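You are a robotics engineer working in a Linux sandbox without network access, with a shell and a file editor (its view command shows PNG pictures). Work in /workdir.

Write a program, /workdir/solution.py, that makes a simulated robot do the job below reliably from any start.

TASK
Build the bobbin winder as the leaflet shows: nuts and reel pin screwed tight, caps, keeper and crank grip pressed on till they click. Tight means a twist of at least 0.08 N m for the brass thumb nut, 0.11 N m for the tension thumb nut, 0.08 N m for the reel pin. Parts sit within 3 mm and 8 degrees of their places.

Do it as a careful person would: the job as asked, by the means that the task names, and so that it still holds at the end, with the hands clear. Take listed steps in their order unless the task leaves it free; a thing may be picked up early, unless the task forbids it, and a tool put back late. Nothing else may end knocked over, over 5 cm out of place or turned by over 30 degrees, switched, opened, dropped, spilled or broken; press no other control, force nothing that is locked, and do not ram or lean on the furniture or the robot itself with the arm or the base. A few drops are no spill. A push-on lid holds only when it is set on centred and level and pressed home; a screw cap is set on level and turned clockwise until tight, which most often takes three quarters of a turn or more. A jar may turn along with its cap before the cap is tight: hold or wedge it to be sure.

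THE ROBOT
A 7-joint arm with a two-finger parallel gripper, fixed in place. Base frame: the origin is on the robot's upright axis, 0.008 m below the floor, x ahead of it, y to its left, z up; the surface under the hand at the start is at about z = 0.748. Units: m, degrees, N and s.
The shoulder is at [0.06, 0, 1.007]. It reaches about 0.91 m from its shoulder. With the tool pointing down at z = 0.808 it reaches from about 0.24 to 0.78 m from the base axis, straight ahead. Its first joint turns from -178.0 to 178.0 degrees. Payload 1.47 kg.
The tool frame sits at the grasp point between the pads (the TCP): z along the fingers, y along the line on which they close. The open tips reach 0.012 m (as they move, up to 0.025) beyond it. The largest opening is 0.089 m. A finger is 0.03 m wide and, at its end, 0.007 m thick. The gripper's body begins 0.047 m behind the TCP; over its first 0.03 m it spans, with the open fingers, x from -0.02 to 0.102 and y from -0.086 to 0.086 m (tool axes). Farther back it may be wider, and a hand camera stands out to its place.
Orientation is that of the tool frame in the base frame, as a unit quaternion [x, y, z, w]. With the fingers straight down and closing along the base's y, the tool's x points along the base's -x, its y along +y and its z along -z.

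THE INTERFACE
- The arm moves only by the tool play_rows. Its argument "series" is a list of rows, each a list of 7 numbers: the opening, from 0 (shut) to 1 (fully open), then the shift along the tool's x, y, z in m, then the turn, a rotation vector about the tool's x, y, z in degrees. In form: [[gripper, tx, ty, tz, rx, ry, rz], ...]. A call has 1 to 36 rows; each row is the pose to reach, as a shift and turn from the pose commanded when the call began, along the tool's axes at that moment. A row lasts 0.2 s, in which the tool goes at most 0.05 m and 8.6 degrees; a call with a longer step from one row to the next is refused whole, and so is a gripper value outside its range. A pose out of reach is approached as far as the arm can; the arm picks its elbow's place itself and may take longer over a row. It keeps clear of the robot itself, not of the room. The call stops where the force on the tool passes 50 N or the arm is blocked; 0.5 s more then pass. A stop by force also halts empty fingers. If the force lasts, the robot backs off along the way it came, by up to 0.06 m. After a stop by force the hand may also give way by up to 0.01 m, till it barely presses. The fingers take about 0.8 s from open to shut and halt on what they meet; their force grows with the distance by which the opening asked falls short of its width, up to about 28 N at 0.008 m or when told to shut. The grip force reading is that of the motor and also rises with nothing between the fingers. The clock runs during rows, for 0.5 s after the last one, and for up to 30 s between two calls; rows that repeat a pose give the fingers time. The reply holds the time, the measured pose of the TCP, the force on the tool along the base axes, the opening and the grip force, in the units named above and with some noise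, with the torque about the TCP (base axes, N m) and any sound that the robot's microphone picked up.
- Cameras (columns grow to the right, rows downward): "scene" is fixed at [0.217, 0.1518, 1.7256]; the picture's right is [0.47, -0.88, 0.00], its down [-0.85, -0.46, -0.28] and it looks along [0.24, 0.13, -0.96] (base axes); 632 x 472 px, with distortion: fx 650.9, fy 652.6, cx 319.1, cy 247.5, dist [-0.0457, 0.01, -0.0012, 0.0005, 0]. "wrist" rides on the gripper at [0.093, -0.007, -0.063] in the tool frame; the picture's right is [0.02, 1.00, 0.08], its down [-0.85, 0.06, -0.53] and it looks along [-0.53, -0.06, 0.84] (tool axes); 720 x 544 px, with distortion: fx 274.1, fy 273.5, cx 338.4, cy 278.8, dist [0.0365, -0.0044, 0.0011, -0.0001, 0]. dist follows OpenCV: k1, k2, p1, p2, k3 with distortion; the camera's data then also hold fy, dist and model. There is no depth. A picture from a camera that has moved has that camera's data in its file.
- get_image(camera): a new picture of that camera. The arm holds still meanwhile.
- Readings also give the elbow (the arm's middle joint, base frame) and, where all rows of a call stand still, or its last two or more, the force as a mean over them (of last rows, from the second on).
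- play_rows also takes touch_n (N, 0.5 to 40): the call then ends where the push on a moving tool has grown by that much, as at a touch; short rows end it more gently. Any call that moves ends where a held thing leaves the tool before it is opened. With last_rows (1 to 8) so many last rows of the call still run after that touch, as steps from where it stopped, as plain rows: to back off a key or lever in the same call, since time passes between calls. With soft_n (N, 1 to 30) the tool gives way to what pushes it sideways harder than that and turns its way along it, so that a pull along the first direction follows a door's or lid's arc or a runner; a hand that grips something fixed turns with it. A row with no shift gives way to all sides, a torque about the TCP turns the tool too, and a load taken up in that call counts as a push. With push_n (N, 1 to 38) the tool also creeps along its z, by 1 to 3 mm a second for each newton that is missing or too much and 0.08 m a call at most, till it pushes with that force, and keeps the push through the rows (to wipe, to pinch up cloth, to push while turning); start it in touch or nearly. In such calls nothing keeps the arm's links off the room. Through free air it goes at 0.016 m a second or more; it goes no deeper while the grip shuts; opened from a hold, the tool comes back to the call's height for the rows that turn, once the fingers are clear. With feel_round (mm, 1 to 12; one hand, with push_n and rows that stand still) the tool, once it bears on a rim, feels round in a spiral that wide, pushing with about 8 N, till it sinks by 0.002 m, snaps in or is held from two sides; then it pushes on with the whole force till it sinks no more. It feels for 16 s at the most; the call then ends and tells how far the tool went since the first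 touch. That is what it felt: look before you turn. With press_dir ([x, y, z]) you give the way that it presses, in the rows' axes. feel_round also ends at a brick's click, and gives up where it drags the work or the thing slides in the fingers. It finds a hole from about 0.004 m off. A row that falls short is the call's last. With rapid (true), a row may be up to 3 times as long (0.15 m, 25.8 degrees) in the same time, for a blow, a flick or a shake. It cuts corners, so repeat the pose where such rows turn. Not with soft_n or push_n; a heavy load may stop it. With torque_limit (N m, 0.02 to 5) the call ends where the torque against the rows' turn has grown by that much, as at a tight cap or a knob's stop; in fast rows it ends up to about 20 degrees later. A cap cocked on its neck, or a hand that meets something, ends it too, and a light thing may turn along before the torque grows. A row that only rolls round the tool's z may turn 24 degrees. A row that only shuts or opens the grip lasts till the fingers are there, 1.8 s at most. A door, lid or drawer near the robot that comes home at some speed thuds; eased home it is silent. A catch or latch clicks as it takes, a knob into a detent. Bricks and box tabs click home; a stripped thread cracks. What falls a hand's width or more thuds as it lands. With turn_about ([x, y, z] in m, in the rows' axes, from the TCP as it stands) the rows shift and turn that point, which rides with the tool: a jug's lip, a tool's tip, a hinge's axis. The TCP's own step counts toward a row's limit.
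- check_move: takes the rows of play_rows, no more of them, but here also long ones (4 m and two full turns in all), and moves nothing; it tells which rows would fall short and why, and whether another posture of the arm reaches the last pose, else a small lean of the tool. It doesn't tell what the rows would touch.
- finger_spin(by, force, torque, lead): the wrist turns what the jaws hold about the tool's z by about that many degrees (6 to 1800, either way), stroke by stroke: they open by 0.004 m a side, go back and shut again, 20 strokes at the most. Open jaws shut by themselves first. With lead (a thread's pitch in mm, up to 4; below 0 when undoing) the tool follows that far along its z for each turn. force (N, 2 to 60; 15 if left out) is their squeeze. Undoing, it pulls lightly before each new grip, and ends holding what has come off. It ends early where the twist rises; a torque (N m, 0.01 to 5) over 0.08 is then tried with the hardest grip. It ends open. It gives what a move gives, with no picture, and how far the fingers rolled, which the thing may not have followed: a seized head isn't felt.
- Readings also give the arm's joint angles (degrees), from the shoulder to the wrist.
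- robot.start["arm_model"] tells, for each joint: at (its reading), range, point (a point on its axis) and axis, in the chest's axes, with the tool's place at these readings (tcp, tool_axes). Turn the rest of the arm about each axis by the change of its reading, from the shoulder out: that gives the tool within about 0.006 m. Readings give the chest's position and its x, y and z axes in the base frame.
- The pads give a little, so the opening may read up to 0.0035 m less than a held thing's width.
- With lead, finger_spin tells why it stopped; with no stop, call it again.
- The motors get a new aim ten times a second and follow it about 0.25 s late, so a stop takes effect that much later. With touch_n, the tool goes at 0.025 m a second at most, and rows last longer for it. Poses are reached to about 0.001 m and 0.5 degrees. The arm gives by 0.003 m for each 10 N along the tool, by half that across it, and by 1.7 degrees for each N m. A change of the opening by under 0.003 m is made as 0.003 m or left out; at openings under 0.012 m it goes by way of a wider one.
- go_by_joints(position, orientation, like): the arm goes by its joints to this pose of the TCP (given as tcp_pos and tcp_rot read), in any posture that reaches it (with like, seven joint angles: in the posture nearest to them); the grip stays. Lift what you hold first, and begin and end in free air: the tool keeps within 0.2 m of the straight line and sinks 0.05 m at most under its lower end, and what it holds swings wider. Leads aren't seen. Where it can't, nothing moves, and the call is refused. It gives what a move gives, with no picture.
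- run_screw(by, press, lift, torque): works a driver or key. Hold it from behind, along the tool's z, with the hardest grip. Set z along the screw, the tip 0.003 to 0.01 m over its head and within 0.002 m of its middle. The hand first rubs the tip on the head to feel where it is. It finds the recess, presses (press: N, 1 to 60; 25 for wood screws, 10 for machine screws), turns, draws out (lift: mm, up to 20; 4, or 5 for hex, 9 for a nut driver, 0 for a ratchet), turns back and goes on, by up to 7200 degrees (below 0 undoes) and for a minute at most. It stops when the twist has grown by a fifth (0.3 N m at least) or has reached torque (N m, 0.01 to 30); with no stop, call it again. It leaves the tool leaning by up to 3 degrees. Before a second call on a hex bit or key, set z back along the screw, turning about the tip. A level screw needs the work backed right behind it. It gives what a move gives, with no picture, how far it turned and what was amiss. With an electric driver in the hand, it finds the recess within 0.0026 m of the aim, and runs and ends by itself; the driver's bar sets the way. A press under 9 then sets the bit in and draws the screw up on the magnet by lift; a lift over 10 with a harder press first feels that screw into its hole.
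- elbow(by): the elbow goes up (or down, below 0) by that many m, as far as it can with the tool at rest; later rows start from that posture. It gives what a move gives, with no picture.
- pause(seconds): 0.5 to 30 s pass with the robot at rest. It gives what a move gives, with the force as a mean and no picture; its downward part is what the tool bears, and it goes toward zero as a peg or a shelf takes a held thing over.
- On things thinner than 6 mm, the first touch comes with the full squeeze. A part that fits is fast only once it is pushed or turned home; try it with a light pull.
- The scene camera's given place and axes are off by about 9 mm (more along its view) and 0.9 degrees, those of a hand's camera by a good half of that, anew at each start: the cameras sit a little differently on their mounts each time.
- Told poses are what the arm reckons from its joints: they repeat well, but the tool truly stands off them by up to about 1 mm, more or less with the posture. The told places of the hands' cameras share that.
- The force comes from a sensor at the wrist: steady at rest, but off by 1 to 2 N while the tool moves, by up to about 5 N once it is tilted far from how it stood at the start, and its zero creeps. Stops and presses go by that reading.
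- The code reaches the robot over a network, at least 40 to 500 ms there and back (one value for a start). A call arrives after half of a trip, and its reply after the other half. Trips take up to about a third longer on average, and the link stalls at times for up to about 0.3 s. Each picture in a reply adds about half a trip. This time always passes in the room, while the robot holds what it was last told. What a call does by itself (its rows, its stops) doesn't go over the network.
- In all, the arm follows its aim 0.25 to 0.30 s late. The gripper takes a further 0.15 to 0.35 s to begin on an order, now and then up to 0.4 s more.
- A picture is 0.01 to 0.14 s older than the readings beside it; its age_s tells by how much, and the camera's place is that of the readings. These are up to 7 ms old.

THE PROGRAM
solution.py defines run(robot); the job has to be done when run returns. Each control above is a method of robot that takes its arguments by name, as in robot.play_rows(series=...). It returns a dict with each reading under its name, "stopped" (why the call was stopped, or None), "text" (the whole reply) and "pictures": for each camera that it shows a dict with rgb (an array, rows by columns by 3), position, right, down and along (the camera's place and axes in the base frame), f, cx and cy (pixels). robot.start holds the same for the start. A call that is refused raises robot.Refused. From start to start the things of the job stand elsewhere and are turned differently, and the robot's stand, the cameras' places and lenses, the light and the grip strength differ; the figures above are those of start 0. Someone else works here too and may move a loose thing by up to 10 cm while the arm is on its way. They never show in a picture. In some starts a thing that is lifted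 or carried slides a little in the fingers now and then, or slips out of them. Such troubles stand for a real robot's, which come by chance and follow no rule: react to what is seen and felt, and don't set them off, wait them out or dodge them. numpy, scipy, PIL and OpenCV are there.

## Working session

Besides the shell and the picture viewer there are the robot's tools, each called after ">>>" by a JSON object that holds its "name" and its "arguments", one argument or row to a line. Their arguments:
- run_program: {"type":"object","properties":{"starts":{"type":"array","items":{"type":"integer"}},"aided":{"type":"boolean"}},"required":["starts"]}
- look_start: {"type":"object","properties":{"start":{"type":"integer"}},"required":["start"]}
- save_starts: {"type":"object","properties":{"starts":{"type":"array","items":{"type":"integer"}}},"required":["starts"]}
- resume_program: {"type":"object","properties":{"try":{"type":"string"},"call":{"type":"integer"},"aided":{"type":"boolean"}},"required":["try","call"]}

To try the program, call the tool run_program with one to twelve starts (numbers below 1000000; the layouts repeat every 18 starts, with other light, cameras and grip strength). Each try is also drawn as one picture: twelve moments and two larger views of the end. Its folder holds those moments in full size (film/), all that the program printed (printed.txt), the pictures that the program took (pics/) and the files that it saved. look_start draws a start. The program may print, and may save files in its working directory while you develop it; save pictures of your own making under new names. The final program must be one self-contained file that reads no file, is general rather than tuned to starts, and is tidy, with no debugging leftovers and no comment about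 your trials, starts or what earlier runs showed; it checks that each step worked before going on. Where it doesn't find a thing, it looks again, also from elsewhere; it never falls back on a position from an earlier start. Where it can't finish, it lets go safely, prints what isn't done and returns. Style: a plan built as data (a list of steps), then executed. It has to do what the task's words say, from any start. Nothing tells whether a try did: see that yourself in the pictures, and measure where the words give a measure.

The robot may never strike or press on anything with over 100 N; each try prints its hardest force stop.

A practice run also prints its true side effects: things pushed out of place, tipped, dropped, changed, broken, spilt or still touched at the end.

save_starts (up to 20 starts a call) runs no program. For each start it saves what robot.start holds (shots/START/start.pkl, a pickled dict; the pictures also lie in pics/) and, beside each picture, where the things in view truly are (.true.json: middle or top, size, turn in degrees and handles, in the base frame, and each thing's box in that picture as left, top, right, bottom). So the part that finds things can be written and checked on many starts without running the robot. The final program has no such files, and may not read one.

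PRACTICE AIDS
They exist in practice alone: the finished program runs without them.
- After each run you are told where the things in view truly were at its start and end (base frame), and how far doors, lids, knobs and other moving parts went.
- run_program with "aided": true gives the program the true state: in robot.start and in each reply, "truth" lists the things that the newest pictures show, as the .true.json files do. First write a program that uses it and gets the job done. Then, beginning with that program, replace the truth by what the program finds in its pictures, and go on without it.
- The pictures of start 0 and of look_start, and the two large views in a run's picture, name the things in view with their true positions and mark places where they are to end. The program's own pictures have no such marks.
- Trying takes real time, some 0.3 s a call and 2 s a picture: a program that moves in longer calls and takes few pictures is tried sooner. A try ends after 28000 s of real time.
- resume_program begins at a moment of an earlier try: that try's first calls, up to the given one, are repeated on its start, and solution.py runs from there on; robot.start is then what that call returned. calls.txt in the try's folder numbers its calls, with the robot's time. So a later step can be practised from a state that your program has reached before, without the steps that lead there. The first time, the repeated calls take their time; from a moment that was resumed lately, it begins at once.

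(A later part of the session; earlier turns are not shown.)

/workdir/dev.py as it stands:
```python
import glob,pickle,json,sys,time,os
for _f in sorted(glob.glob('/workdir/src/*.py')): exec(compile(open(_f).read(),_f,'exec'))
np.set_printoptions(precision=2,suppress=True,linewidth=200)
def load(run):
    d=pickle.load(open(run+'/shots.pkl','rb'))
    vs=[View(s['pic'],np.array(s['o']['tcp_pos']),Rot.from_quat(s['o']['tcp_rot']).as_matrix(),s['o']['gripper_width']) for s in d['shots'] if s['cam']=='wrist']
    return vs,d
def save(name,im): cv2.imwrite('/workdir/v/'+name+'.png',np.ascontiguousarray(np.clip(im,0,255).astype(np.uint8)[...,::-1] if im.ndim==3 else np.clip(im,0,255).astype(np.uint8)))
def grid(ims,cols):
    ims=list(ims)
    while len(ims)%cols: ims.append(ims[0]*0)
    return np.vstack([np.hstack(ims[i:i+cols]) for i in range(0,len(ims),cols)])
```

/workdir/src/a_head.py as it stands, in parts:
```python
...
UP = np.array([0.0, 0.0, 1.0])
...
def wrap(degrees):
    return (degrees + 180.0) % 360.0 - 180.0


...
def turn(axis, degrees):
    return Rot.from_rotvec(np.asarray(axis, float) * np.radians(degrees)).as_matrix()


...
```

>>> {"name": "run_program", "arguments": {
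  "starts": [0,1,2,3,4,5,6,7,8],
  "aided": true
}}

```text
start 0: the program ran to its end; ended at 69 s after 41 calls; force stops 0; side effects: none; picture: runs/005_start0/film.png
truly, at the start (base frame, m): winder base middle [0.467, 0.29, 0.774], turned -34.0 degrees; spacer collar middle [0.394, 0.24, 0.752], turned -127.0 degrees; spacer collar middle [0.491, 0.424, 0.752], turned 7.0 degrees; spacer collar middle [0.485, 0.377, 0.752], turned 163.0 degrees; hand wheel middle [0.348, 0.512, 0.767], turned -33.0 degrees; idler wheel middle [0.379, 0.446, 0.761], turned -25.0 degrees; spindle pulley middle [0.325, 0.232, 0.764], turned 177.0 degrees; bobbin middle [0.322, 0.308, 0.754], turned -35.0 degrees; tension disc middle [0.524, 0.107, 0.763], turned 135.0 degrees; tension disc middle [0.572, 0.056, 0.763], turned -34.0 degrees; tension spring middle [0.46, 0.144, 0.754], turned 15.0 degrees; felt washer middle [0.661, 0.137, 0.763], turned -36.0 degrees; thread reel middle [0.564, 0.326, 0.772], turned -66.0 degrees; brass thumb nut middle [0.444, 0.605, 0.753], turned -54.0 degrees; crank grip middle [0.614, 0.28, 0.755], turned 136.0 degrees; idler cap middle [0.261, 0.319, 0.76], turned 96.0 degrees
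truly, at the end (base frame, m): winder base middle [0.467, 0.29, 0.774], turned -34.0 degrees; spacer collar middle [0.394, 0.24, 0.752], turned -127.0 degrees; spacer collar middle [0.491, 0.424, 0.752], turned 7.0 degrees; spacer collar middle [0.485, 0.377, 0.752], turned 163.0 degrees; hand wheel middle [0.348, 0.512, 0.767], turned -33.0 degrees; idler wheel middle [0.379, 0.446, 0.761], turned -25.0 degrees; spindle pulley middle [0.325, 0.232, 0.764], turned 177.0 degrees; bobbin middle [0.322, 0.308, 0.754], turned -35.0 degrees; tension disc middle [0.524, 0.107, 0.763], turned 135.0 degrees; tension disc middle [0.572, 0.056, 0.763], turned -34.0 degrees; tension spring middle [0.46, 0.144, 0.754], turned 15.0 degrees; felt washer middle [0.661, 0.137, 0.763], turned -36.0 degrees; thread reel middle [0.564, 0.326, 0.772], turned -66.0 degrees; brass thumb nut middle [0.444, 0.605, 0.753], turned -54.0 degrees; crank grip middle [0.614, 0.28, 0.755], turned 136.0 degrees; idler cap middle [0.261, 0.319, 0.76], turned 96.0 degrees

start 1: the program ran to its end; ended at 74 s after 41 calls; force stops 0; side effects: none; picture: runs/005_start1/film.png
truly, at the start (base frame, m): winder base middle [0.498, 0.259, 0.765], turned -140.0 degrees; spacer collar middle [0.252, 0.285, 0.743], turned -22.0 degrees; spacer collar middle [0.362, 0.294, 0.743], turned 131.0 degrees; spacer collar middle [0.484, 0.121, 0.743], turned 52.0 degrees; hand wheel middle [0.434, 0.396, 0.758], turned -81.0 degrees; idler wheel middle [0.275, 0.414, 0.752], turned 160.0 degrees; spindle pulley middle [0.351, 0.247, 0.755], turned -135.0 degrees; bobbin middle [0.595, 0.231, 0.745], turned -96.0 degrees; tension disc middle [0.582, 0.117, 0.754], turned 140.0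 degrees; tension disc middle [0.632, 0.068, 0.754], turned 147.0 degrees; tension spring middle [0.626, 0.34, 0.745], turned -24.0 degrees; felt washer middle [0.715, 0.153, 0.754], turned -27.0 degrees; thread reel middle [0.653, 0.294, 0.763], turned 38.0 degrees; brass thumb nut middle [0.541, 0.427, 0.745], turned -110.0 degrees; crank grip middle [0.416, 0.441, 0.752], turned 48.0 degrees; idler cap middle [0.493, 0.596, 0.745], turned 120.0 degrees
truly, at the end (base frame, m): winder base middle [0.498, 0.259, 0.765], turned -140.0 degrees; spacer collar middle [0.252, 0.285, 0.743], turned -22.0 degrees; spacer collar middle [0.362, 0.294, 0.743], turned 131.0 degrees; spacer collar middle [0.484, 0.121, 0.743], turned 52.0 degrees; hand wheel middle [0.434, 0.396, 0.758], turned -81.0 degrees; idler wheel middle [0.275, 0.414, 0.752], turned 160.0 degrees; spindle pulley middle [0.351, 0.247, 0.755], turned -135.0 degrees; bobbin middle [0.595, 0.231, 0.745], turned -96.0 degrees; tension disc middle [0.582, 0.117, 0.754], turned 140.0 degrees; tension disc middle [0.632, 0.068, 0.754], turned 147.0 degrees; tension spring middle [0.626, 0.34, 0.745], turned -24.0 degrees; felt washer middle [0.715, 0.153, 0.754], turned -27.0 degrees; thread reel middle [0.653, 0.294, 0.763], turned 38.0 degrees; crank grip middle [0.416, 0.441, 0.752], turned 48.0 degrees; idler cap middle [0.493, 0.596, 0.745], turned 120.0 degrees; bobbin keeper middle [0.583, -0.025, 0.746], turned 48.0 degrees

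start 2: the program ran to its end; ended at 65 s after 41 calls; force stops 0; side effects: none; picture: runs/005_start2/film.png
truly, at the start (base frame, m): winder base middle [0.396, -0.285, 0.761], turned -95.0 degrees; spacer collar middle [0.313, -0.179, 0.74], turned 142.0 degrees; spacer collar middle [0.336, -0.145, 0.74], turned 101.0 degrees; spacer collar middle [0.26, -0.004, 0.743], turned -35.0 degrees; hand wheel middle [0.506, -0.029, 0.755], turned 101.0 degrees; idler wheel middle [0.49, -0.22, 0.743], turned -19.0 degrees; spindle pulley middle [0.317, -0.24, 0.751], turned 95.0 degrees; bobbin middle [0.269, -0.3, 0.742], turned 24.0 degrees; tension disc middle [0.288, -0.462, 0.75], turned -112.0 degrees; tension disc middle [0.286, -0.529, 0.75], turned -88.0 degrees; tension spring middle [0.304, -0.367, 0.742], turned 66.0 degrees; felt washer middle [0.399, -0.532, 0.75], turned 69.0 degrees; thread reel middle [0.229, -0.347, 0.759], turned 69.0 degrees; brass thumb nut middle [0.477, -0.38, 0.741], turned -114.0 degrees; crank grip middle [0.237, -0.244, 0.743], turned -87.0 degrees; idler cap middle [0.221, -0.025, 0.742], turned -54.0 degrees
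truly, at the end (base frame, m): winder base middle [0.396, -0.285, 0.761], turned -95.0 degrees; spacer collar middle [0.313, -0.179, 0.74], turned 142.0 degrees; spacer collar middle [0.336, -0.145, 0.74], turned 101.0 degrees; spacer collar middle [0.26, -0.004, 0.743], turned -35.0 degrees; hand wheel middle [0.506, -0.029, 0.755], turned 101.0 degrees; idler wheel middle [0.49, -0.22, 0.743], turned -19.0 degrees; spindle pulley middle [0.317, -0.24, 0.751], turned 95.0 degrees; tension disc middle [0.288, -0.462, 0.75], turned -112.0 degrees; tension disc middle [0.286, -0.529, 0.75], turned -88.0 degrees; tension spring middle [0.304, -0.367, 0.742], turned 66.0 degrees; felt washer middle [0.399, -0.532, 0.75], turned 69.0 degrees; thread reel middle [0.229, -0.347, 0.759], turned 69.0 degrees; brass thumb nut middle [0.477, -0.38, 0.741], turned -114.0 degrees; crank grip middle [0.237, -0.244, 0.743], turned -87.0 degrees; idler cap middle [0.221, -0.025, 0.742], turned -54.0 degrees; bobbin keeper middle [0.168, -0.514, 0.742], turned 155.0 degrees

start 3: the program ran to its end; ended at 68 s after 41 calls; force stops 0; side effects: none; picture: runs/005_start3/film.png
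truly, at the start (base frame, m): winder base middle [0.552, 0.218, 0.762], turned -42.0 degrees; spacer collar middle [0.45, 0.123, 0.74], turned 72.0 degrees; spacer collar middle [0.626, 0.313, 0.74], turned -136.0 degrees; spacer collar middle [0.328, 0.282, 0.746], turned 148.0 degrees; hand wheel middle [0.406, 0.433, 0.755], turned -83.0 degrees; idler wheel middle [0.286, 0.255, 0.749], turned -73.0 degrees; spindle pulley middle [0.391, 0.19, 0.753], turned -11.0 degrees; bobbin middle [0.452, 0.19, 0.742], turned 3.0 degrees; tension disc middle [0.62, 0.05, 0.751], turned -37.0 degrees; tension disc middle [0.67, 0.001, 0.751], turned 125.0 degrees; tension spring middle [0.713, -0.047, 0.743], turned -49.0 degrees; felt washer middle [0.752, 0.087, 0.752], turned -56.0 degrees; thread reel middle [0.684, 0.241, 0.76], turned 146.0 degrees; brass thumb nut middle [0.574, 0.329, 0.742], turned 72.0 degrees; crank grip middle [0.498, 0.101, 0.744], turned 11.0 degrees; idler cap middle [0.444, 0.345, 0.748], turned 3.0 degrees
truly, at the end (base frame, m): winder base middle [0.552, 0.218, 0.762], turned -42.0 degrees; spacer collar middle [0.45, 0.123, 0.74], turned 72.0 degrees; spacer collar middle [0.626, 0.313, 0.74], turned -136.0 degrees; spacer collar middle [0.328, 0.282, 0.746], turned 148.0 degrees; hand wheel middle [0.406, 0.433, 0.755], turned -83.0 degrees; idler wheel middle [0.286, 0.255, 0.749], turned -73.0 degrees; spindle pulley middle [0.391, 0.19, 0.753], turned -11.0 degrees; bobbin middle [0.452, 0.19, 0.742], turned 3.0 degrees; tension disc middle [0.62, 0.05, 0.751], turned -37.0 degrees; tension disc middle [0.67, 0.001, 0.751], turned 125.0 degrees; tension spring middle [0.713, -0.047, 0.743], turned -49.0 degrees; felt washer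 middle [0.752, 0.087, 0.752], turned -56.0 degrees; thread reel middle [0.684, 0.241, 0.76], turned 146.0 degrees; brass thumb nut middle [0.574, 0.329, 0.742], turned 72.0 degrees; crank grip middle [0.498, 0.101, 0.744], turned 11.0 degrees; idler cap middle [0.444, 0.345, 0.748], turned 3.0 degrees

start 4: the program ran to its end; ended at 60 s after 41 calls; force stops 0; side effects: none; picture: runs/005_start4/film.png
truly, at the start (base frame, m): winder base middle [0.448, 0.26, 0.765], turned 53.0 degrees; spacer collar middle [0.258, 0.378, 0.75], turned -43.0 degrees; spacer collar middle [0.44, 0.613, 0.744], turned 143.0 degrees; spacer collar middle [0.219, 0.359, 0.744], turned 90.0 degrees; hand wheel middle [0.47, 0.669, 0.753], turned 141.0 degrees; idler wheel middle [0.526, 0.403, 0.747], turned -170.0 degrees; spindle pulley middle [0.192, 0.435, 0.756], turned 54.0 degrees; bobbin middle [0.375, 0.435, 0.752], turned 138.0 degrees; tension disc middle [0.565, 0.125, 0.754], turned 126.0 degrees; tension disc middle [0.608, 0.075, 0.754], turned 143.0 degrees; tension spring middle [0.329, 0.325, 0.746], turned -46.0 degrees; felt washer middle [0.693, 0.147, 0.755], turned -56.0 degrees; thread reel middle [0.588, 0.361, 0.763], turned 156.0 degrees; brass thumb nut middle [0.487, 0.448, 0.746], turned 105.0 degrees; crank grip middle [0.239, 0.323, 0.747], turned -132.0 degrees; idler cap middle [0.648, 0.3, 0.746], turned -147.0 degrees
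truly, at the end (base frame, m): winder base middle [0.448, 0.26, 0.765], turned 53.0 degrees; spacer collar middle [0.258, 0.378, 0.75], turned -43.0 degrees; spacer collar middle [0.44, 0.613, 0.744], turned 143.0 degrees; spacer collar middle [0.219, 0.359, 0.744], turned 90.0 degrees; hand wheel middle [0.47, 0.669, 0.753], turned 141.0 degrees; idler wheel middle [0.526, 0.403, 0.747], turned -170.0 degrees; spindle pulley middle [0.192, 0.435, 0.756], turned 54.0 degrees; bobbin middle [0.375, 0.435, 0.752], turned 138.0 degrees; tension disc middle [0.565, 0.125, 0.754], turned 126.0 degrees; tension disc middle [0.608, 0.075, 0.754], turned 143.0 degrees; tension spring middle [0.329, 0.325, 0.746], turned -46.0 degrees; felt washer middle [0.693, 0.147, 0.755], turned -56.0 degrees; thread reel middle [0.588, 0.361, 0.763], turned 156.0 degrees; brass thumb nut middle [0.487, 0.448, 0.746], turned 105.0 degrees; crank grip middle [0.239, 0.323, 0.747], turned -132.0 degrees; idler cap middle [0.648, 0.3, 0.746], turned -147.0 degrees

start 5: the program ran to its end; ended at 63 s after 41 calls; force stops 0; side effects: none; picture: runs/005_start5/film.png
truly, at the start (base frame, m): winder base middle [0.473, 0.189, 0.76], turned -51.0 degrees; spacer collar middle [0.314, 0.302, 0.746], turned 46.0 degrees; spacer collar middle [0.379, 0.158, 0.74], turned -134.0 degrees; spacer collar middle [0.261, 0.272, 0.746], turned -64.0 degrees; hand wheel middle [0.318, 0.402, 0.754], turned -71.0 degrees; idler wheel middle [0.494, 0.287, 0.743], turned -139.0 degrees; spindle pulley middle [0.336, 0.27, 0.757], turned 127.0 degrees; bobbin middle [0.58, -0.097, 0.747], turned -149.0 degrees; tension disc middle [0.571, 0.007, 0.75], turned -59.0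 degrees; tension disc middle [0.611, -0.043, 0.75], turned -38.0 degrees; tension spring middle [0.744, 0.051, 0.748], turned 72.0 degrees; felt washer middle [0.695, 0.028, 0.75], turned 142.0 degrees; thread reel middle [0.584, 0.187, 0.758], turned 117.0 degrees; brass thumb nut middle [0.411, 0.408, 0.747], turned 108.0 degrees; crank grip middle [0.398, 0.463, 0.749], turned 111.0 degrees; idler cap middle [0.372, 0.103, 0.742], turned 103.0 degrees
truly, at the end (base frame, m): winder base middle [0.473, 0.189, 0.76], turned -51.0 degrees; spacer collar middle [0.314, 0.302, 0.746], turned 46.0 degrees; spacer collar middle [0.379, 0.158, 0.74], turned -134.0 degrees; spacer collar middle [0.261, 0.272, 0.746], turned -64.0 degrees; hand wheel middle [0.318, 0.402, 0.754], turned -71.0 degrees; idler wheel middle [0.494, 0.287, 0.743], turned -139.0 degrees; spindle pulley middle [0.336, 0.27, 0.757], turned 127.0 degrees; bobbin middle [0.58, -0.097, 0.747], turned -149.0 degrees; tension disc middle [0.571, 0.007, 0.75], turned -59.0 degrees; tension disc middle [0.611, -0.043, 0.75], turned -38.0 degrees; tension spring middle [0.744, 0.051, 0.748], turned 72.0 degrees; felt washer middle [0.695, 0.028, 0.75], turned 142.0 degrees; thread reel middle [0.584, 0.187, 0.758], turned 117.0 degrees; brass thumb nut middle [0.411, 0.408, 0.747], turned 108.0 degrees; crank grip middle [0.398, 0.463, 0.749], turned 111.0 degrees; idler cap middle [0.372, 0.103, 0.742], turned 103.0 degrees

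start 6: the program ran to its end; ended at 57 s after 41 calls; force stops 0; side effects: none; picture: runs/005_start6/film.png
truly, at the start (base frame, m): winder base middle [0.494, 0.296, 0.757], turned -47.0 degrees; spacer collar middle [0.595, 0.087, 0.742], turned 142.0 degrees; spacer collar middle [0.497, 0.441, 0.735], turned 12.0 degrees; spacer collar middle [0.274, 0.252, 0.741], turned 17.0 degrees; hand wheel middle [0.35, 0.487, 0.751], turned 143.0 degrees; idler wheel middle [0.357, 0.275, 0.738], turned -45.0 degrees; spindle pulley middle [0.494, 0.135, 0.748], turned 32.0 degrees; bobbin middle [0.804, 0.242, 0.737], turned 53.0 degrees; tension disc middle [0.571, 0.108, 0.746], turned -35.0 degrees; tension disc middle [0.628, 0.069, 0.746], turned 154.0 degrees; tension spring middle [0.236, 0.338, 0.743], turned -52.0 degrees; felt washer middle [0.694, 0.167, 0.747], turned -26.0 degrees; thread reel middle [0.429, 0.223, 0.755], turned 133.0 degrees; brass thumb nut middle [0.59, 0.325, 0.737], turned -14.0 degrees; crank grip middle [0.404, 0.597, 0.738], turned -139.0 degrees; idler cap middle [0.302, 0.424, 0.743], turned -121.0 degrees
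truly, at the end (base frame, m): winder base middle [0.494, 0.296, 0.757], turned -47.0 degrees; spacer collar middle [0.595, 0.087, 0.742], turned 142.0 degrees; spacer collar middle [0.497, 0.441, 0.735], turned 12.0 degrees; spacer collar middle [0.274, 0.252, 0.741], turned 17.0 degrees; hand wheel middle [0.35, 0.487, 0.751], turned 143.0 degrees; idler wheel middle [0.357, 0.275, 0.738], turned -45.0 degrees; spindle pulley middle [0.494, 0.135, 0.748], turned 32.0 degrees; bobbin middle [0.804, 0.242, 0.737], turned 53.0 degrees; tension disc middle [0.571, 0.108, 0.746], turned -35.0 degrees; tension disc middle [0.628, 0.069, 0.746], turned 154.0 degrees; tension spring middle [0.236, 0.338, 0.743], turned -52.0 degrees; felt washer middle [0.694, 0.167, 0.747], turned -26.0 degrees; thread reel middle [0.429, 0.223, 0.755], turned 133.0 degrees; brass thumb nut middle [0.59, 0.325, 0.737], turned -14.0 degrees; crank grip middle [0.404, 0.597, 0.738], turned -139.0 degrees; idler cap middle [0.302, 0.424, 0.743], turned -121.0 degrees

start 7: the program ran to its end; ended at 57 s after 41 calls; force stops 0; side effects: none; picture: runs/005_start7/film.png
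truly, at the start (base frame, m): winder base middle [0.48, 0.21, 0.773], turned -81.0 degrees; spacer collar middle [0.396, 0.109, 0.751], turned 54.0 degrees; spacer collar middle [0.373, 0.323, 0.751], turned -52.0 degrees; spacer collar middle [0.391, 0.257, 0.751], turned 44.0 degrees; hand wheel middle [0.463, 0.436, 0.767], turned 45.0 degrees; idler wheel middle [0.347, 0.385, 0.76], turned 80.0 degrees; spindle pulley middle [0.273, 0.147, 0.764], turned -79.0 degrees; bobbin middle [0.357, 0.185, 0.753], turned 43.0 degrees; tension disc middle [0.38, 0.033, 0.762], turned 102.0 degrees; tension disc middle [0.381, -0.038, 0.762], turned -71.0 degrees; tension spring middle [0.333, 0.098, 0.753], turned 176.0 degrees; felt washer middle [0.501, -0.035, 0.763], turned 117.0 degrees; thread reel middle [0.672, -0.025, 0.771], turned -70.0 degrees; brass thumb nut middle [0.44, 0.38, 0.759], turned 161.0 degrees; crank grip middle [0.304, 0.233, 0.754], turned 94.0 degrees; idler cap middle [0.307, 0.153, 0.753], turned 100.0 degrees
truly, at the end (base frame, m): winder base middle [0.48, 0.21, 0.773], turned -81.0 degrees; spacer collar middle [0.373, 0.323, 0.751], turned -52.0 degrees; spacer collar middle [0.391, 0.257, 0.751], turned 44.0 degrees; hand wheel middle [0.463, 0.436, 0.767], turned 45.0 degrees; idler wheel middle [0.347, 0.385, 0.76], turned 80.0 degrees; tension disc middle [0.38, 0.033, 0.762], turned 102.0 degrees; tension disc middle [0.381, -0.038, 0.762], turned -71.0 degrees; felt washer middle [0.501, -0.035, 0.763], turned 117.0 degrees; thread reel middle [0.672, -0.025, 0.771], turned -70.0 degrees; brass thumb nut middle [0.44, 0.38, 0.759], turned 161.0 degrees; bobbin keeper middle [0.558, 0.242, 0.754], turned 101.0 degrees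; tension thumb nut middle [0.483, -0.001, 0.759], turned 161.0 degrees; reel pin middle [0.584, 0.05, 0.792], turned -98.0 degrees; reel cap middle [0.572, 0.302, 0.753], turned -175.0 degrees; winder parts board middle [0.437, 0.424, 0.75], turned -88.0 degrees; winder leaflet middle [0.676, 0.233, 0.89], turned -87.0 degrees

start 8: the program ran to its end; ended at 73 s after 41 calls; force stops 0; side effects: none; picture: runs/005_start8/film.png
truly, at the start (base frame, m): winder base middle [0.417, -0.174, 0.771], turned 163.0 degrees; spacer collar middle [0.237, -0.091, 0.749], turned -9.0 degrees; spacer collar middle [0.241, -0.13, 0.749], turned 93.0 degrees; spacer collar middle [0.334, 0.045, 0.755], turned 4.0 degrees; hand wheel middle [0.518, 0.05, 0.764], turned 57.0 degrees; idler wheel middle [0.49, -0.278, 0.752], turned 129.0 degrees; spindle pulley middle [0.386, 0.018, 0.767], turned -25.0 degrees; bobbin middle [0.252, -0.462, 0.751], turned 150.0 degrees; tension disc middle [0.359, -0.381, 0.76], turned 89.0 degrees; tension disc middle [0.363, -0.45, 0.76], turned 77.0 degrees; tension spring middle [0.252, -0.32, 0.751], turned 66.0 degrees; felt washer middle [0.482, -0.443, 0.76], turned -104.0 degrees; thread reel middle [0.294, -0.29, 0.769], turned 2.0 degrees; brass thumb nut middle [0.257, -0.181, 0.75], turned 10.0 degrees; crank grip middle [0.362, -0.026, 0.758], turned -58.0 degrees; idler cap middle [0.455, 0.047, 0.757], turned 85.0 degrees
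truly, at the end (base frame, m): winder base middle [0.417, -0.174, 0.771], turned 163.0 degrees; spacer collar middle [0.334, 0.045, 0.755], turned 4.0 degrees; hand wheel middle [0.518, 0.05, 0.764], turned 57.0 degrees; idler wheel middle [0.49, -0.278, 0.752], turned 129.0 degrees; spindle pulley middle [0.386, 0.018, 0.767], turned -25.0 degrees; bobbin middle [0.252, -0.462, 0.751], turned 150.0 degrees; tension disc middle [0.359, -0.381, 0.76], turned 89.0 degrees; tension disc middle [0.363, -0.45, 0.76], turned 77.0 degrees; tension spring middle [0.252, -0.32, 0.751], turned 66.0 degrees; felt washer middle [0.482, -0.443, 0.76], turned -104.0 degrees; thread reel middle [0.294, -0.29, 0.769], turned 2.0 degrees; brass thumb nut middle [0.257, -0.181, 0.75], turned 10.0 degrees; crank grip middle [0.362, -0.026, 0.758], turned -58.0 degrees; idler cap middle [0.455, 0.047, 0.757], turned 85.0 degrees; bobbin keeper middle [0.329, -0.462, 0.758], turned -63.0 degrees; tension thumb nut middle [0.265, -0.361, 0.754], turned -145.0 degrees
```

>>> {"name": "run_program", "arguments": {
  "starts": [9,10,11,12,13,14,15,16,17],
  "aided": true
}}

```text
start 9: the program ran to its end; ended at 71 s after 41 calls; force stops 0; side effects: none; picture: runs/006_start9/film.png
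truly, at the start (base frame, m): winder base middle [0.45, 0.29, 0.769], turned -49.0 degrees; spacer collar middle [0.42, 0.092, 0.748], turned 120.0 degrees; spacer collar middle [0.302, 0.239, 0.748], turned -93.0 degrees; spacer collar middle [0.509, 0.355, 0.748], turned 154.0 degrees; hand wheel middle [0.322, 0.472, 0.762], turned -100.0 degrees; idler wheel middle [0.261, 0.396, 0.757], turned 99.0 degrees; spindle pulley middle [0.224, 0.469, 0.76], turned 63.0 degrees; bobbin middle [0.749, 0.196, 0.75], turned 68.0 degrees; tension disc middle [0.523, 0.066, 0.758], turned 129.0 degrees; tension disc middle [0.572, 0.027, 0.758], turned -22.0 degrees; tension spring middle [0.319, 0.203, 0.75], turned 142.0 degrees; felt washer middle [0.641, 0.112, 0.759], turned 152.0 degrees; thread reel middle [0.607, 0.152, 0.772], turned 120.0 degrees; brass thumb nut middle [0.13, 0.315, 0.755], turned -175.0 degrees; crank grip middle [0.221, 0.379, 0.757], turned -71.0 degrees; idler cap middle [0.227, 0.415, 0.756], turned 175.0 degrees
truly, at the end (base frame, m): winder base middle [0.45, 0.29, 0.769], turned -49.0 degrees; spacer collar middle [0.42, 0.092, 0.748], turned 120.0 degrees; spacer collar middle [0.302, 0.239, 0.748], turned -93.0 degrees; spacer collar middle [0.509, 0.355, 0.748], turned 154.0 degrees; hand wheel middle [0.322, 0.472, 0.762], turned -100.0 degrees; idler wheel middle [0.261, 0.396, 0.757], turned 99.0 degrees; spindle pulley middle [0.224, 0.469, 0.76], turned 63.0 degrees; bobbin middle [0.749, 0.196, 0.75], turned 68.0 degrees; tension disc middle [0.523, 0.066, 0.758], turned 129.0 degrees; tension disc middle [0.572, 0.027, 0.758], turned -22.0 degrees; tension spring middle [0.319, 0.203, 0.75], turned 142.0 degrees; felt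 washer middle [0.641, 0.112, 0.759], turned 152.0 degrees; thread reel middle [0.607, 0.152, 0.772], turned 120.0 degrees; brass thumb nut middle [0.13, 0.315, 0.755], turned -175.0 degrees; crank grip middle [0.221, 0.379, 0.757], turned -71.0 degrees; idler cap middle [0.227, 0.415, 0.756], turned 175.0 degrees

start 10: the program ran to its end; ended at 69 s after 41 calls; force stops 0; side effects: none; picture: runs/006_start10/film.png
truly, at the start (base frame, m): winder base middle [0.419, -0.142, 0.773], turned -97.0 degrees; spacer collar middle [0.505, -0.051, 0.753], turned 71.0 degrees; spacer collar middle [0.257, 0.126, 0.753], turned -9.0 degrees; spacer collar middle [0.239, -0.229, 0.753], turned 136.0 degrees; hand wheel middle [0.459, 0.118, 0.767], turned -14.0 degrees; idler wheel middle [0.252, -0.086, 0.756], turned 145.0 degrees; spindle pulley middle [0.258, 0.161, 0.764], turned -158.0 degrees; bobbin middle [0.302, -0.294, 0.76], turned -73.0 degrees; tension disc middle [0.356, -0.308, 0.763], turned 88.0 degrees; tension disc middle [0.358, -0.371, 0.763], turned -87.0 degrees; tension spring middle [0.335, -0.216, 0.755], turned 124.0 degrees; felt washer middle [0.467, -0.368, 0.763], turned -77.0 degrees; thread reel middle [0.33, -0.172, 0.771], turned -70.0 degrees; brass thumb nut middle [0.362, -0.09, 0.754], turned 121.0 degrees; crank grip middle [0.463, -0.005, 0.756], turned -14.0 degrees; idler cap middle [0.251, -0.002, 0.755], turned -179.0 degrees
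truly, at the end (base frame, m): winder base middle [0.419, -0.142, 0.773], turned -97.0 degrees; spacer collar middle [0.505, -0.051, 0.753], turned 71.0 degrees; spacer collar middle [0.257, 0.126, 0.753], turned -9.0 degrees; spacer collar middle [0.239, -0.229, 0.753], turned 136.0 degrees; hand wheel middle [0.459, 0.118, 0.767], turned -14.0 degrees; idler wheel middle [0.252, -0.086, 0.756], turned 145.0 degrees; spindle pulley middle [0.258, 0.161, 0.764], turned -158.0 degrees; bobbin middle [0.302, -0.294, 0.76], turned -73.0 degrees; tension disc middle [0.356, -0.308, 0.763], turned 88.0 degrees; tension disc middle [0.358, -0.371, 0.763], turned -87.0 degrees; thread reel middle [0.33, -0.172, 0.771], turned -70.0 degrees; brass thumb nut middle [0.362, -0.09, 0.754], turned 121.0 degrees; crank grip middle [0.463, -0.005, 0.756], turned -14.0 degrees; idler cap middle [0.251, -0.002, 0.755], turned -179.0 degrees; tension thumb nut middle [0.549, -0.419, 0.754], turned -157.0 degrees; reel pin middle [0.516, -0.277, 0.79], turned 137.0 degrees

start 11: the program ran to its end; ended at 80 s after 41 calls; force stops 0; side effects: none; picture: runs/006_start11/film.png
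truly, at the start (base frame, m): winder base middle [0.481, 0.235, 0.77], turned -41.0 degrees; spacer collar middle [0.461, 0.375, 0.748], turned 97.0 degrees; spacer collar middle [0.216, 0.391, 0.751], turned -109.0 degrees; spacer collar middle [0.199, 0.266, 0.748], turned 168.0 degrees; hand wheel middle [0.289, 0.225, 0.76], turned 143.0 degrees; idler wheel middle [0.329, 0.143, 0.751], turned -63.0 degrees; spindle pulley middle [0.348, 0.332, 0.766], turned -58.0 degrees; bobbin middle [0.413, 0.09, 0.749], turned 127.0 degrees; tension disc middle [0.538, 0.05, 0.758], turned 146.0 degrees; tension disc middle [0.589, 0.002, 0.758], turned -38.0 degrees; tension spring middle [0.44, 0.126, 0.75], turned -163.0 degrees; felt washer middle [0.669, 0.089, 0.759], turned 155.0 degrees; thread reel middle [0.535, 0.308, 0.768], turned -88.0 degrees; brass thumb nut middle [0.373, 0.186, 0.749], turned -27.0 degrees; crank grip middle [0.284, 0.32, 0.756], turned -54.0 degrees; idler cap middle [0.595, 0.146, 0.756], turned -34.0 degrees
truly, at the end (base frame, m): winder base middle [0.481, 0.235, 0.77], turned -41.0 degrees; spacer collar middle [0.461, 0.375, 0.748], turned 97.0 degrees; spacer collar middle [0.216, 0.391, 0.751], turned -109.0 degrees; spacer collar middle [0.199, 0.266, 0.748], turned 168.0 degrees; hand wheel middle [0.289, 0.225, 0.76], turned 143.0 degrees; idler wheel middle [0.329, 0.143, 0.751], turned -63.0 degrees; spindle pulley middle [0.348, 0.332, 0.766], turned -58.0 degrees; bobbin middle [0.413, 0.09, 0.749], turned 127.0 degrees; tension disc middle [0.538, 0.05, 0.758], turned 146.0 degrees; tension disc middle [0.589, 0.002, 0.758], turned -38.0 degrees; tension spring middle [0.44, 0.126, 0.75], turned -163.0 degrees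; felt washer middle [0.669, 0.089, 0.759], turned 155.0 degrees; thread reel middle [0.535, 0.308, 0.768], turned -88.0 degrees; brass thumb nut middle [0.373, 0.186, 0.749], turned -27.0 degrees; crank grip middle [0.284, 0.32, 0.756], turned -54.0 degrees; idler cap middle [0.595, 0.146, 0.756], turned -34.0 degrees

start 12: the program ran to its end; ended at 64 s after 41 calls; force stops 0; side effects: none; picture: runs/006_start12/film.png
truly, at the start (base frame, m): winder base middle [0.449, 0.315, 0.77], turned -44.0 degrees; spacer collar middle [0.328, 0.327, 0.749], turned -120.0 degrees; spacer collar middle [0.311, 0.387, 0.749], turned 159.0 degrees; spacer collar middle [0.26, 0.449, 0.755], turned -155.0 degrees; hand wheel middle [0.433, 0.464, 0.758], turned -46.0 degrees; idler wheel middle [0.244, 0.301, 0.752], turned 57.0 degrees; spindle pulley middle [0.358, 0.24, 0.761], turned 145.0 degrees; bobbin middle [0.473, 0.193, 0.751], turned 149.0 degrees; tension disc middle [0.495, 0.116, 0.759], turned -47.0 degrees; tension disc middle [0.545, 0.075, 0.759], turned -49.0 degrees; tension spring middle [0.568, 0.136, 0.757], turned -24.0 degrees; felt washer middle [0.615, 0.159, 0.76], turned -49.0 degrees; thread reel middle [0.372, 0.166, 0.768], turned -79.0 degrees; brass thumb nut middle [0.174, 0.433, 0.757], turned 110.0 degrees; crank grip middle [0.526, 0.352, 0.752], turned -4.0 degrees; idler cap middle [0.413, 0.242, 0.751], turned 107.0 degrees
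truly, at the end (base frame, m): winder base middle [0.449, 0.315, 0.77], turned -44.0 degrees; spacer collar middle [0.328, 0.327, 0.749], turned -120.0 degrees; spacer collar middle [0.311, 0.387, 0.749], turned 159.0 degrees; spacer collar middle [0.26, 0.449, 0.755], turned -155.0 degrees; hand wheel middle [0.433, 0.464, 0.758], turned -46.0 degrees; idler wheel middle [0.244, 0.301, 0.752], turned 57.0 degrees; spindle pulley middle [0.358, 0.24, 0.761], turned 145.0 degrees; bobbin middle [0.473, 0.193, 0.751], turned 149.0 degrees; tension disc middle [0.495, 0.116, 0.759], turned -47.0 degrees; tension disc middle [0.545, 0.075, 0.759], turned -49.0 degrees; tension spring middle [0.568, 0.136, 0.757], turned -24.0 degrees; felt washer middle [0.615, 0.159, 0.76], turned -49.0 degrees; thread reel middle [0.372, 0.166, 0.768], turned -79.0 degrees; brass thumb nut middle [0.174, 0.433, 0.757], turned 110.0 degrees; crank grip middle [0.526, 0.352, 0.752], turned -4.0 degrees; idler cap middle [0.413, 0.242, 0.751], turned 107.0 degrees

start 13: the program ran to its end; ended at 58 s after 41 calls; force stops 0; side effects: none; picture: runs/006_start13/film.png
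truly, at the start (base frame, m): winder base middle [0.504, 0.22, 0.758], turned -3.0 degrees; spacer collar middle [0.721, 0.519, 0.736], turned -40.0 degrees; spacer collar middle [0.611, 0.554, 0.736], turned -149.0 degrees; spacer collar middle [0.495, 0.322, 0.736], turned 103.0 degrees; hand wheel middle [0.491, 0.453, 0.752], turned -70.0 degrees; idler wheel middle [0.625, 0.364, 0.739], turned -59.0 degrees; spindle pulley middle [0.601, 0.435, 0.755], turned -151.0 degrees; bobbin middle [0.462, 0.36, 0.738], turned -7.0 degrees; tension disc middle [0.448, 0.067, 0.747], turned -94.0 degrees; tension disc middle [0.447, -0.003, 0.747], turned -73.0 degrees; tension spring middle [0.648, 0.244, 0.738], turned -13.0 degrees; felt washer middle [0.566, -0.005, 0.747], turned -74.0 degrees; thread reel middle [0.748, -0.019, 0.756], turned 126.0 degrees; brass thumb nut middle [0.569, 0.328, 0.738], turned -43.0 degrees; crank grip middle [0.661, 0.177, 0.739], turned -15.0 degrees; idler cap middle [0.447, 0.525, 0.744], turned 12.0 degrees
truly, at the end (base frame, m): winder base middle [0.504, 0.22, 0.758], turned -3.0 degrees; spacer collar middle [0.721, 0.519, 0.736], turned -40.0 degrees; spacer collar middle [0.611, 0.554, 0.736], turned -149.0 degrees; spacer collar middle [0.495, 0.322, 0.736], turned 103.0 degrees; hand wheel middle [0.491, 0.453, 0.752], turned -70.0 degrees; idler wheel middle [0.625, 0.364, 0.739], turned -59.0 degrees; spindle pulley middle [0.601, 0.435, 0.755], turned -151.0 degrees; bobbin middle [0.462, 0.36, 0.738], turned -7.0 degrees; tension disc middle [0.448, 0.067, 0.747], turned -94.0 degrees; tension disc middle [0.447, -0.003, 0.747], turned -73.0 degrees; tension spring middle [0.648, 0.244, 0.738], turned -13.0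 degrees; thread reel middle [0.748, -0.019, 0.756], turned 126.0 degrees; brass thumb nut middle [0.569, 0.328, 0.738], turned -43.0 degrees; crank grip middle [0.661, 0.177, 0.739], turned -15.0 degrees; idler cap middle [0.447, 0.525, 0.744], turned 12.0 degrees; bobbin keeper middle [0.433, 0.152, 0.739], turned 56.0 degrees

start 14: the program ran to its end; ended at 80 s after 41 calls; force stops 0; side effects: none; picture: runs/006_start14/film.png
truly, at the start (base frame, m): winder base middle [0.442, -0.176, 0.758], turned -85.0 degrees; spacer collar middle [0.26, 0.09, 0.742], turned 9.0 degrees; spacer collar middle [0.296, -0.172, 0.736], turned -12.0 degrees; spacer collar middle [0.37, 0.096, 0.742], turned -4.0 degrees; hand wheel middle [0.513, 0.079, 0.751], turned -46.0 degrees; idler wheel middle [0.301, -0.038, 0.745], turned 176.0 degrees; spindle pulley middle [0.239, -0.184, 0.749], turned 38.0 degrees; bobbin middle [0.326, -0.214, 0.738], turned -79.0 degrees; tension disc middle [0.345, -0.358, 0.747], turned 99.0 degrees; tension disc middle [0.35, -0.429, 0.747], turned 84.0 degrees; tension spring middle [0.555, -0.408, 0.744], turned -2.0 degrees; felt washer middle [0.471, -0.417, 0.748], turned -90.0 degrees; thread reel middle [0.321, -0.294, 0.756], turned 120.0 degrees; brass thumb nut middle [0.362, -0.171, 0.738], turned 94.0 degrees; crank grip middle [0.352, -0.112, 0.739], turned 55.0 degrees; idler cap middle [0.264, -0.094, 0.738], turned -126.0 degrees
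truly, at the end (base frame, m): winder base middle [0.442, -0.176, 0.758], turned -85.0 degrees; spacer collar middle [0.26, 0.09, 0.742], turned 9.0 degrees; spacer collar middle [0.296, -0.172, 0.736], turned -12.0 degrees; spacer collar middle [0.37, 0.096, 0.742], turned -4.0 degrees; hand wheel middle [0.513, 0.079, 0.751], turned -46.0 degrees; idler wheel middle [0.301, -0.038, 0.745], turned 176.0 degrees; spindle pulley middle [0.239, -0.184, 0.749], turned 38.0 degrees; bobbin middle [0.326, -0.214, 0.738], turned -79.0 degrees; tension disc middle [0.345, -0.358, 0.747], turned 99.0 degrees; tension disc middle [0.35, -0.429, 0.747], turned 84.0 degrees; tension spring middle [0.555, -0.408, 0.744], turned -2.0 degrees; felt washer middle [0.471, -0.417, 0.748], turned -90.0 degrees; thread reel middle [0.321, -0.294, 0.756], turned 120.0 degrees; brass thumb nut middle [0.362, -0.171, 0.738], turned 94.0 degrees; crank grip middle [0.352, -0.112, 0.739], turned 55.0 degrees; idler cap middle [0.264, -0.094, 0.738], turned -126.0 degrees

start 15: the program ran to its end; ended at 58 s after 41 calls; force stops 0; side effects: none; picture: runs/006_start15/film.png
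truly, at the start (base frame, m): winder base middle [0.448, -0.083, 0.758], turned -19.0 degrees; spacer collar middle [0.381, 0.093, 0.743], turned -173.0 degrees; spacer collar middle [0.375, 0.121, 0.743], turned -172.0 degrees; spacer collar middle [0.505, 0.207, 0.737], turned 127.0 degrees; hand wheel middle [0.516, 0.134, 0.751], turned 129.0 degrees; idler wheel middle [0.658, 0.179, 0.74], turned 30.0 degrees; spindle pulley middle [0.557, 0.029, 0.749], turned 93.0 degrees; bobbin middle [0.37, -0.191, 0.739], turned 175.0 degrees; tension disc middle [0.389, -0.274, 0.747], turned -95.0 degrees; tension disc middle [0.39, -0.341, 0.747], turned 98.0 degrees; tension spring middle [0.3, -0.066, 0.739], turned -139.0 degrees; felt washer middle [0.504, -0.339, 0.748], turned 99.0 degrees; thread reel middle [0.459, -0.347, 0.762], turned 15.0 degrees; brass thumb nut middle [0.56, -0.021, 0.738], turned 176.0 degrees; crank grip middle [0.291, 0.184, 0.74], turned -95.0 degrees; idler cap middle [0.543, -0.187, 0.739], turned 131.0 degrees
truly, at the end (base frame, m): winder base middle [0.448, -0.083, 0.758], turned -19.0 degrees; spacer collar middle [0.381, 0.093, 0.743], turned -173.0 degrees; spacer collar middle [0.375, 0.121, 0.743], turned -172.0 degrees; spacer collar middle [0.505, 0.207, 0.737], turned 127.0 degrees; hand wheel middle [0.516, 0.134, 0.751], turned 129.0 degrees; idler wheel middle [0.658, 0.179, 0.74], turned 30.0 degrees; spindle pulley middle [0.557, 0.029, 0.749], turned 93.0 degrees; bobbin middle [0.37, -0.191, 0.739], turned 175.0 degrees; tension disc middle [0.389, -0.274, 0.747], turned -95.0 degrees; tension disc middle [0.39, -0.341, 0.747], turned 98.0 degrees; tension spring middle [0.3, -0.066, 0.739], turned -139.0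 degrees; felt washer middle [0.504, -0.339, 0.748], turned 99.0 degrees; thread reel middle [0.459, -0.347, 0.762], turned 15.0 degrees; brass thumb nut middle [0.56, -0.021, 0.738], turned 176.0 degrees; crank grip middle [0.291, 0.184, 0.74], turned -95.0 degrees; idler cap middle [0.543, -0.187, 0.739], turned 131.0 degrees

start 16: the program ran to its end; ended at 65 s after 41 calls; force stops 0; side effects: none; picture: runs/006_start16/film.png
truly, at the start (base frame, m): winder base middle [0.476, 0.16, 0.766], turned -52.0 degrees; spacer collar middle [0.272, 0.276, 0.751], turned 58.0 degrees; spacer collar middle [0.253, 0.221, 0.745], turned 81.0 degrees; spacer collar middle [0.268, 0.329, 0.751], turned 60.0 degrees; hand wheel middle [0.432, 0.407, 0.76], turned 94.0 degrees; idler wheel middle [0.5, 0.517, 0.748], turned 147.0 degrees; spindle pulley middle [0.366, 0.106, 0.757], turned 0.0 degrees; bobbin middle [0.337, 0.14, 0.747], turned 103.0 degrees; tension disc middle [0.565, 0.027, 0.755], turned 134.0 degrees; tension disc middle [0.609, -0.019, 0.755], turned -36.0 degrees; tension spring middle [0.585, -0.119, 0.747], turned -81.0 degrees; felt washer middle [0.689, 0.055, 0.756], turned 124.0 degrees; thread reel middle [0.616, 0.193, 0.764], turned 157.0 degrees; brass thumb nut middle [0.402, 0.34, 0.753], turned 93.0 degrees; crank grip middle [0.618, 0.264, 0.748], turned -25.0 degrees; idler cap middle [0.605, 0.071, 0.753], turned 7.0 degrees
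truly, at the end (base frame, m): winder base middle [0.476, 0.16, 0.766], turned -52.0 degrees; spacer collar middle [0.272, 0.276, 0.751], turned 58.0 degrees; spacer collar middle [0.253, 0.221, 0.745], turned 81.0 degrees; spacer collar middle [0.268, 0.329, 0.751], turned 60.0 degrees; hand wheel middle [0.432, 0.407, 0.76], turned 94.0 degrees; idler wheel middle [0.5, 0.517, 0.748], turned 147.0 degrees; spindle pulley middle [0.366, 0.106, 0.757], turned 0.0 degrees; bobbin middle [0.337, 0.14, 0.747], turned 103.0 degrees; tension disc middle [0.565, 0.027, 0.755], turned 134.0 degrees; tension disc middle [0.609, -0.019, 0.755], turned -36.0 degrees; tension spring middle [0.585, -0.119, 0.747], turned -81.0 degrees; felt washer middle [0.689, 0.055, 0.756], turned 124.0 degrees; thread reel middle [0.616, 0.193, 0.764], turned 157.0 degrees; brass thumb nut middle [0.402, 0.34, 0.753], turned 93.0 degrees; crank grip middle [0.618, 0.264, 0.748], turned -25.0 degrees; idler cap middle [0.605, 0.071, 0.753], turned 7.0 degrees

start 17: the program ran to its end; ended at 57 s after 41 calls; force stops 0; side effects: none; picture: runs/006_start17/film.png
truly, at the start (base frame, m): winder base middle [0.402, -0.234, 0.768], turned -93.0 degrees; spacer collar middle [0.351, -0.423, 0.753], turned 66.0 degrees; spacer collar middle [0.405, 0.051, 0.747], turned -42.0 degrees; spacer collar middle [0.47, -0.215, 0.747], turned -92.0 degrees; hand wheel middle [0.502, -0.003, 0.762], turned 43.0 degrees; idler wheel middle [0.39, -0.074, 0.756], turned -173.0 degrees; spindle pulley middle [0.313, -0.157, 0.759], turned -109.0 degrees; bobbin middle [0.171, -0.499, 0.749], turned 69.0 degrees; tension disc middle [0.286, -0.394, 0.757], turned 81.0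 degrees; tension disc middle [0.278, -0.462, 0.757], turned 67.0 degrees; tension spring middle [0.158, -0.537, 0.749], turned 166.0 degrees; felt washer middle [0.395, -0.477, 0.758], turned -86.0 degrees; thread reel middle [0.283, -0.303, 0.766], turned 133.0 degrees; brass thumb nut middle [0.307, -0.251, 0.748], turned -82.0 degrees; crank grip middle [0.329, 0.028, 0.756], turned -12.0 degrees; idler cap middle [0.267, -0.013, 0.755], turned -85.0 degrees
truly, at the end (base frame, m): winder base middle [0.402, -0.234, 0.768], turned -93.0 degrees; spacer collar middle [0.351, -0.423, 0.753], turned 66.0 degrees; spacer collar middle [0.405, 0.051, 0.747], turned -42.0 degrees; spacer collar middle [0.47, -0.215, 0.747], turned -92.0 degrees; hand wheel middle [0.502, -0.003, 0.762], turned 43.0 degrees; idler wheel middle [0.39, -0.074, 0.756], turned -173.0 degrees; spindle pulley middle [0.313, -0.157, 0.759], turned -109.0 degrees; bobbin middle [0.171, -0.499, 0.749], turned 69.0 degrees; tension disc middle [0.286, -0.394, 0.757], turned 81.0 degrees; tension disc middle [0.278, -0.462, 0.757], turned 67.0 degrees; tension spring middle [0.158, -0.537, 0.749], turned 166.0 degrees; thread reel middle [0.283, -0.303, 0.766], turned 133.0 degrees; brass thumb nut middle [0.307, -0.251, 0.748], turned -82.0 degrees; crank grip middle [0.329, 0.028, 0.756], turned -12.0 degrees; idler cap middle [0.267, -0.013, 0.755], turned -85.0 degrees; winder parts board middle [0.395, -0.031, 0.746], turned -96.0 degrees
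```

```bash
cd /workdir; cat >> dev.py <<'E'
def survey(i): return load(glob.glob(f'/workdir/runs/00[56]_start{i}')[0])
E
cat > t3.py <<'E'
from dev import *
for i in range(18):
    vs,d=survey(i); T=d['truth']; s=T['winder base'][0]['size'][0]/.22
    if i in(0,5): print(s,{n:[t['size'] for t in l] for n,l in T.items() if 'phone' not in n or 'leaf' in n or 'mat' in n})
    if i==0: print(T['winder leaflet'],T['reel pin'])
    L=T['winder leaflet'][0]; R=turn(UP,L['yaw'])
    print(i,L['size'],round(wrap(L['yaw']+90-d['H'])),[(n[:14],((np.array(t['centre'])-L['centre'])@R*1000)[:2].round().tolist(),wrap(t['yaw']-L['yaw'])) for n in sorted(T) if (('leaf' in n) and n!='winder leaflet') or n in('winder base','reel pin') for t in T[n]])
E
python3 t3.py
```

```text
1.0318181818181817 {'winder base': [[0.227, 0.087, 0.053]], 'spacer collar': [[0.014, 0.014, 0.008], [0.014, 0.014, 0.008], [0.014, 0.014, 0.008]], 'hand wheel': [[0.066, 0.066, 0.027]], 'idler wheel': [[0.037, 0.037, 0.014]], 'spindle pulley': [[0.019, 0.019, 0.033]], 'bobbin': [[0.021, 0.021, 0.012]], 'tension disc': [[0.025, 0.025, 0.003], [0.025, 0.025, 0.003]], 'tension spring': [[0.013, 0.013, 0.012]], 'felt washer': [[0.029, 0.029, 0.004]], 'thread reel': [[0.033, 0.033, 0.049]], 'brass thumb nut': [[0.019, 0.019, 0.011]], 'crank grip': [[0.014, 0.014, 0.027]], 'idler cap': [[0.014, 0.014, 0.012]], 'bobbin keeper': [[0.013, 0.013, 0.013]]}Traceback (most recent call last):
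  File "/workdir/t3.py", line 5, in <module>
    if i==0: print(T['winder leaflet'],T['reel pin'])
                   ~^^^^^^^^^^^^^^^^^^
KeyError: 'winder leaflet'
```

```bash
cd /workdir; cat > t3.py <<'E'
from dev import *
import collections
S=collections.defaultdict(list)
for i in range(18):
    vs,d=survey(i); T=d['truth']; s=T['winder base'][0]['size'][0]/.22; z=T['winder base'][0]['foot_top_z'][0]
    for n,l in T.items():
        for t in l: S[n].append(np.r_[np.array(t['size'])/s,(np.array(t['foot_top_z'])-z)/s]*1000)
    if 'winder leaflet' in T: print(i,round(s,3),T['winder leaflet'][0]['size'],round(wrap(T['winder leaflet'][0]['yaw']+90-d['H'])))
for n,l in S.items(): print(n,len(l),np.mean(l,0))
E
python3 t3.py
```

```text
winder base 18 [220.    83.97  50.95   0.    51.01]
spacer collar 54 [13.85 13.85  8.06  1.69 10.05]
hand wheel 18 [63.97 63.97 26.03  4.96 31.37]
idler wheel 18 [36.04 36.04 13.85  2.3  16.27]
spindle pulley 18 [17.99 17.99 31.95  1.33 33.34]
bobbin 18 [20.39 20.39 11.62  1.17 12.74]
tension disc 36 [24.3  24.3   3.02 13.07 16.09]
tension spring 18 [12.63 12.63 11.79  1.36 13.36]
felt washer 18 [27.98 27.98  4.03 13.07 17.04]
thread reel 18 [31.95 31.95 46.92  0.63 47.56]
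brass thumb nut 18 [17.99 17.99 10.78  1.79 12.86]
crank grip 18 [13.85 13.85 26.03  1.96 16.04]
idler cap 18 [13.85 13.85 11.79  2.87 15.  ]
bobbin keeper 5 [12.75 12.75 12.75  1.27 14.23]
tension thumb nut 1 [22.21 22.21 10.58  0.   10.58]
```

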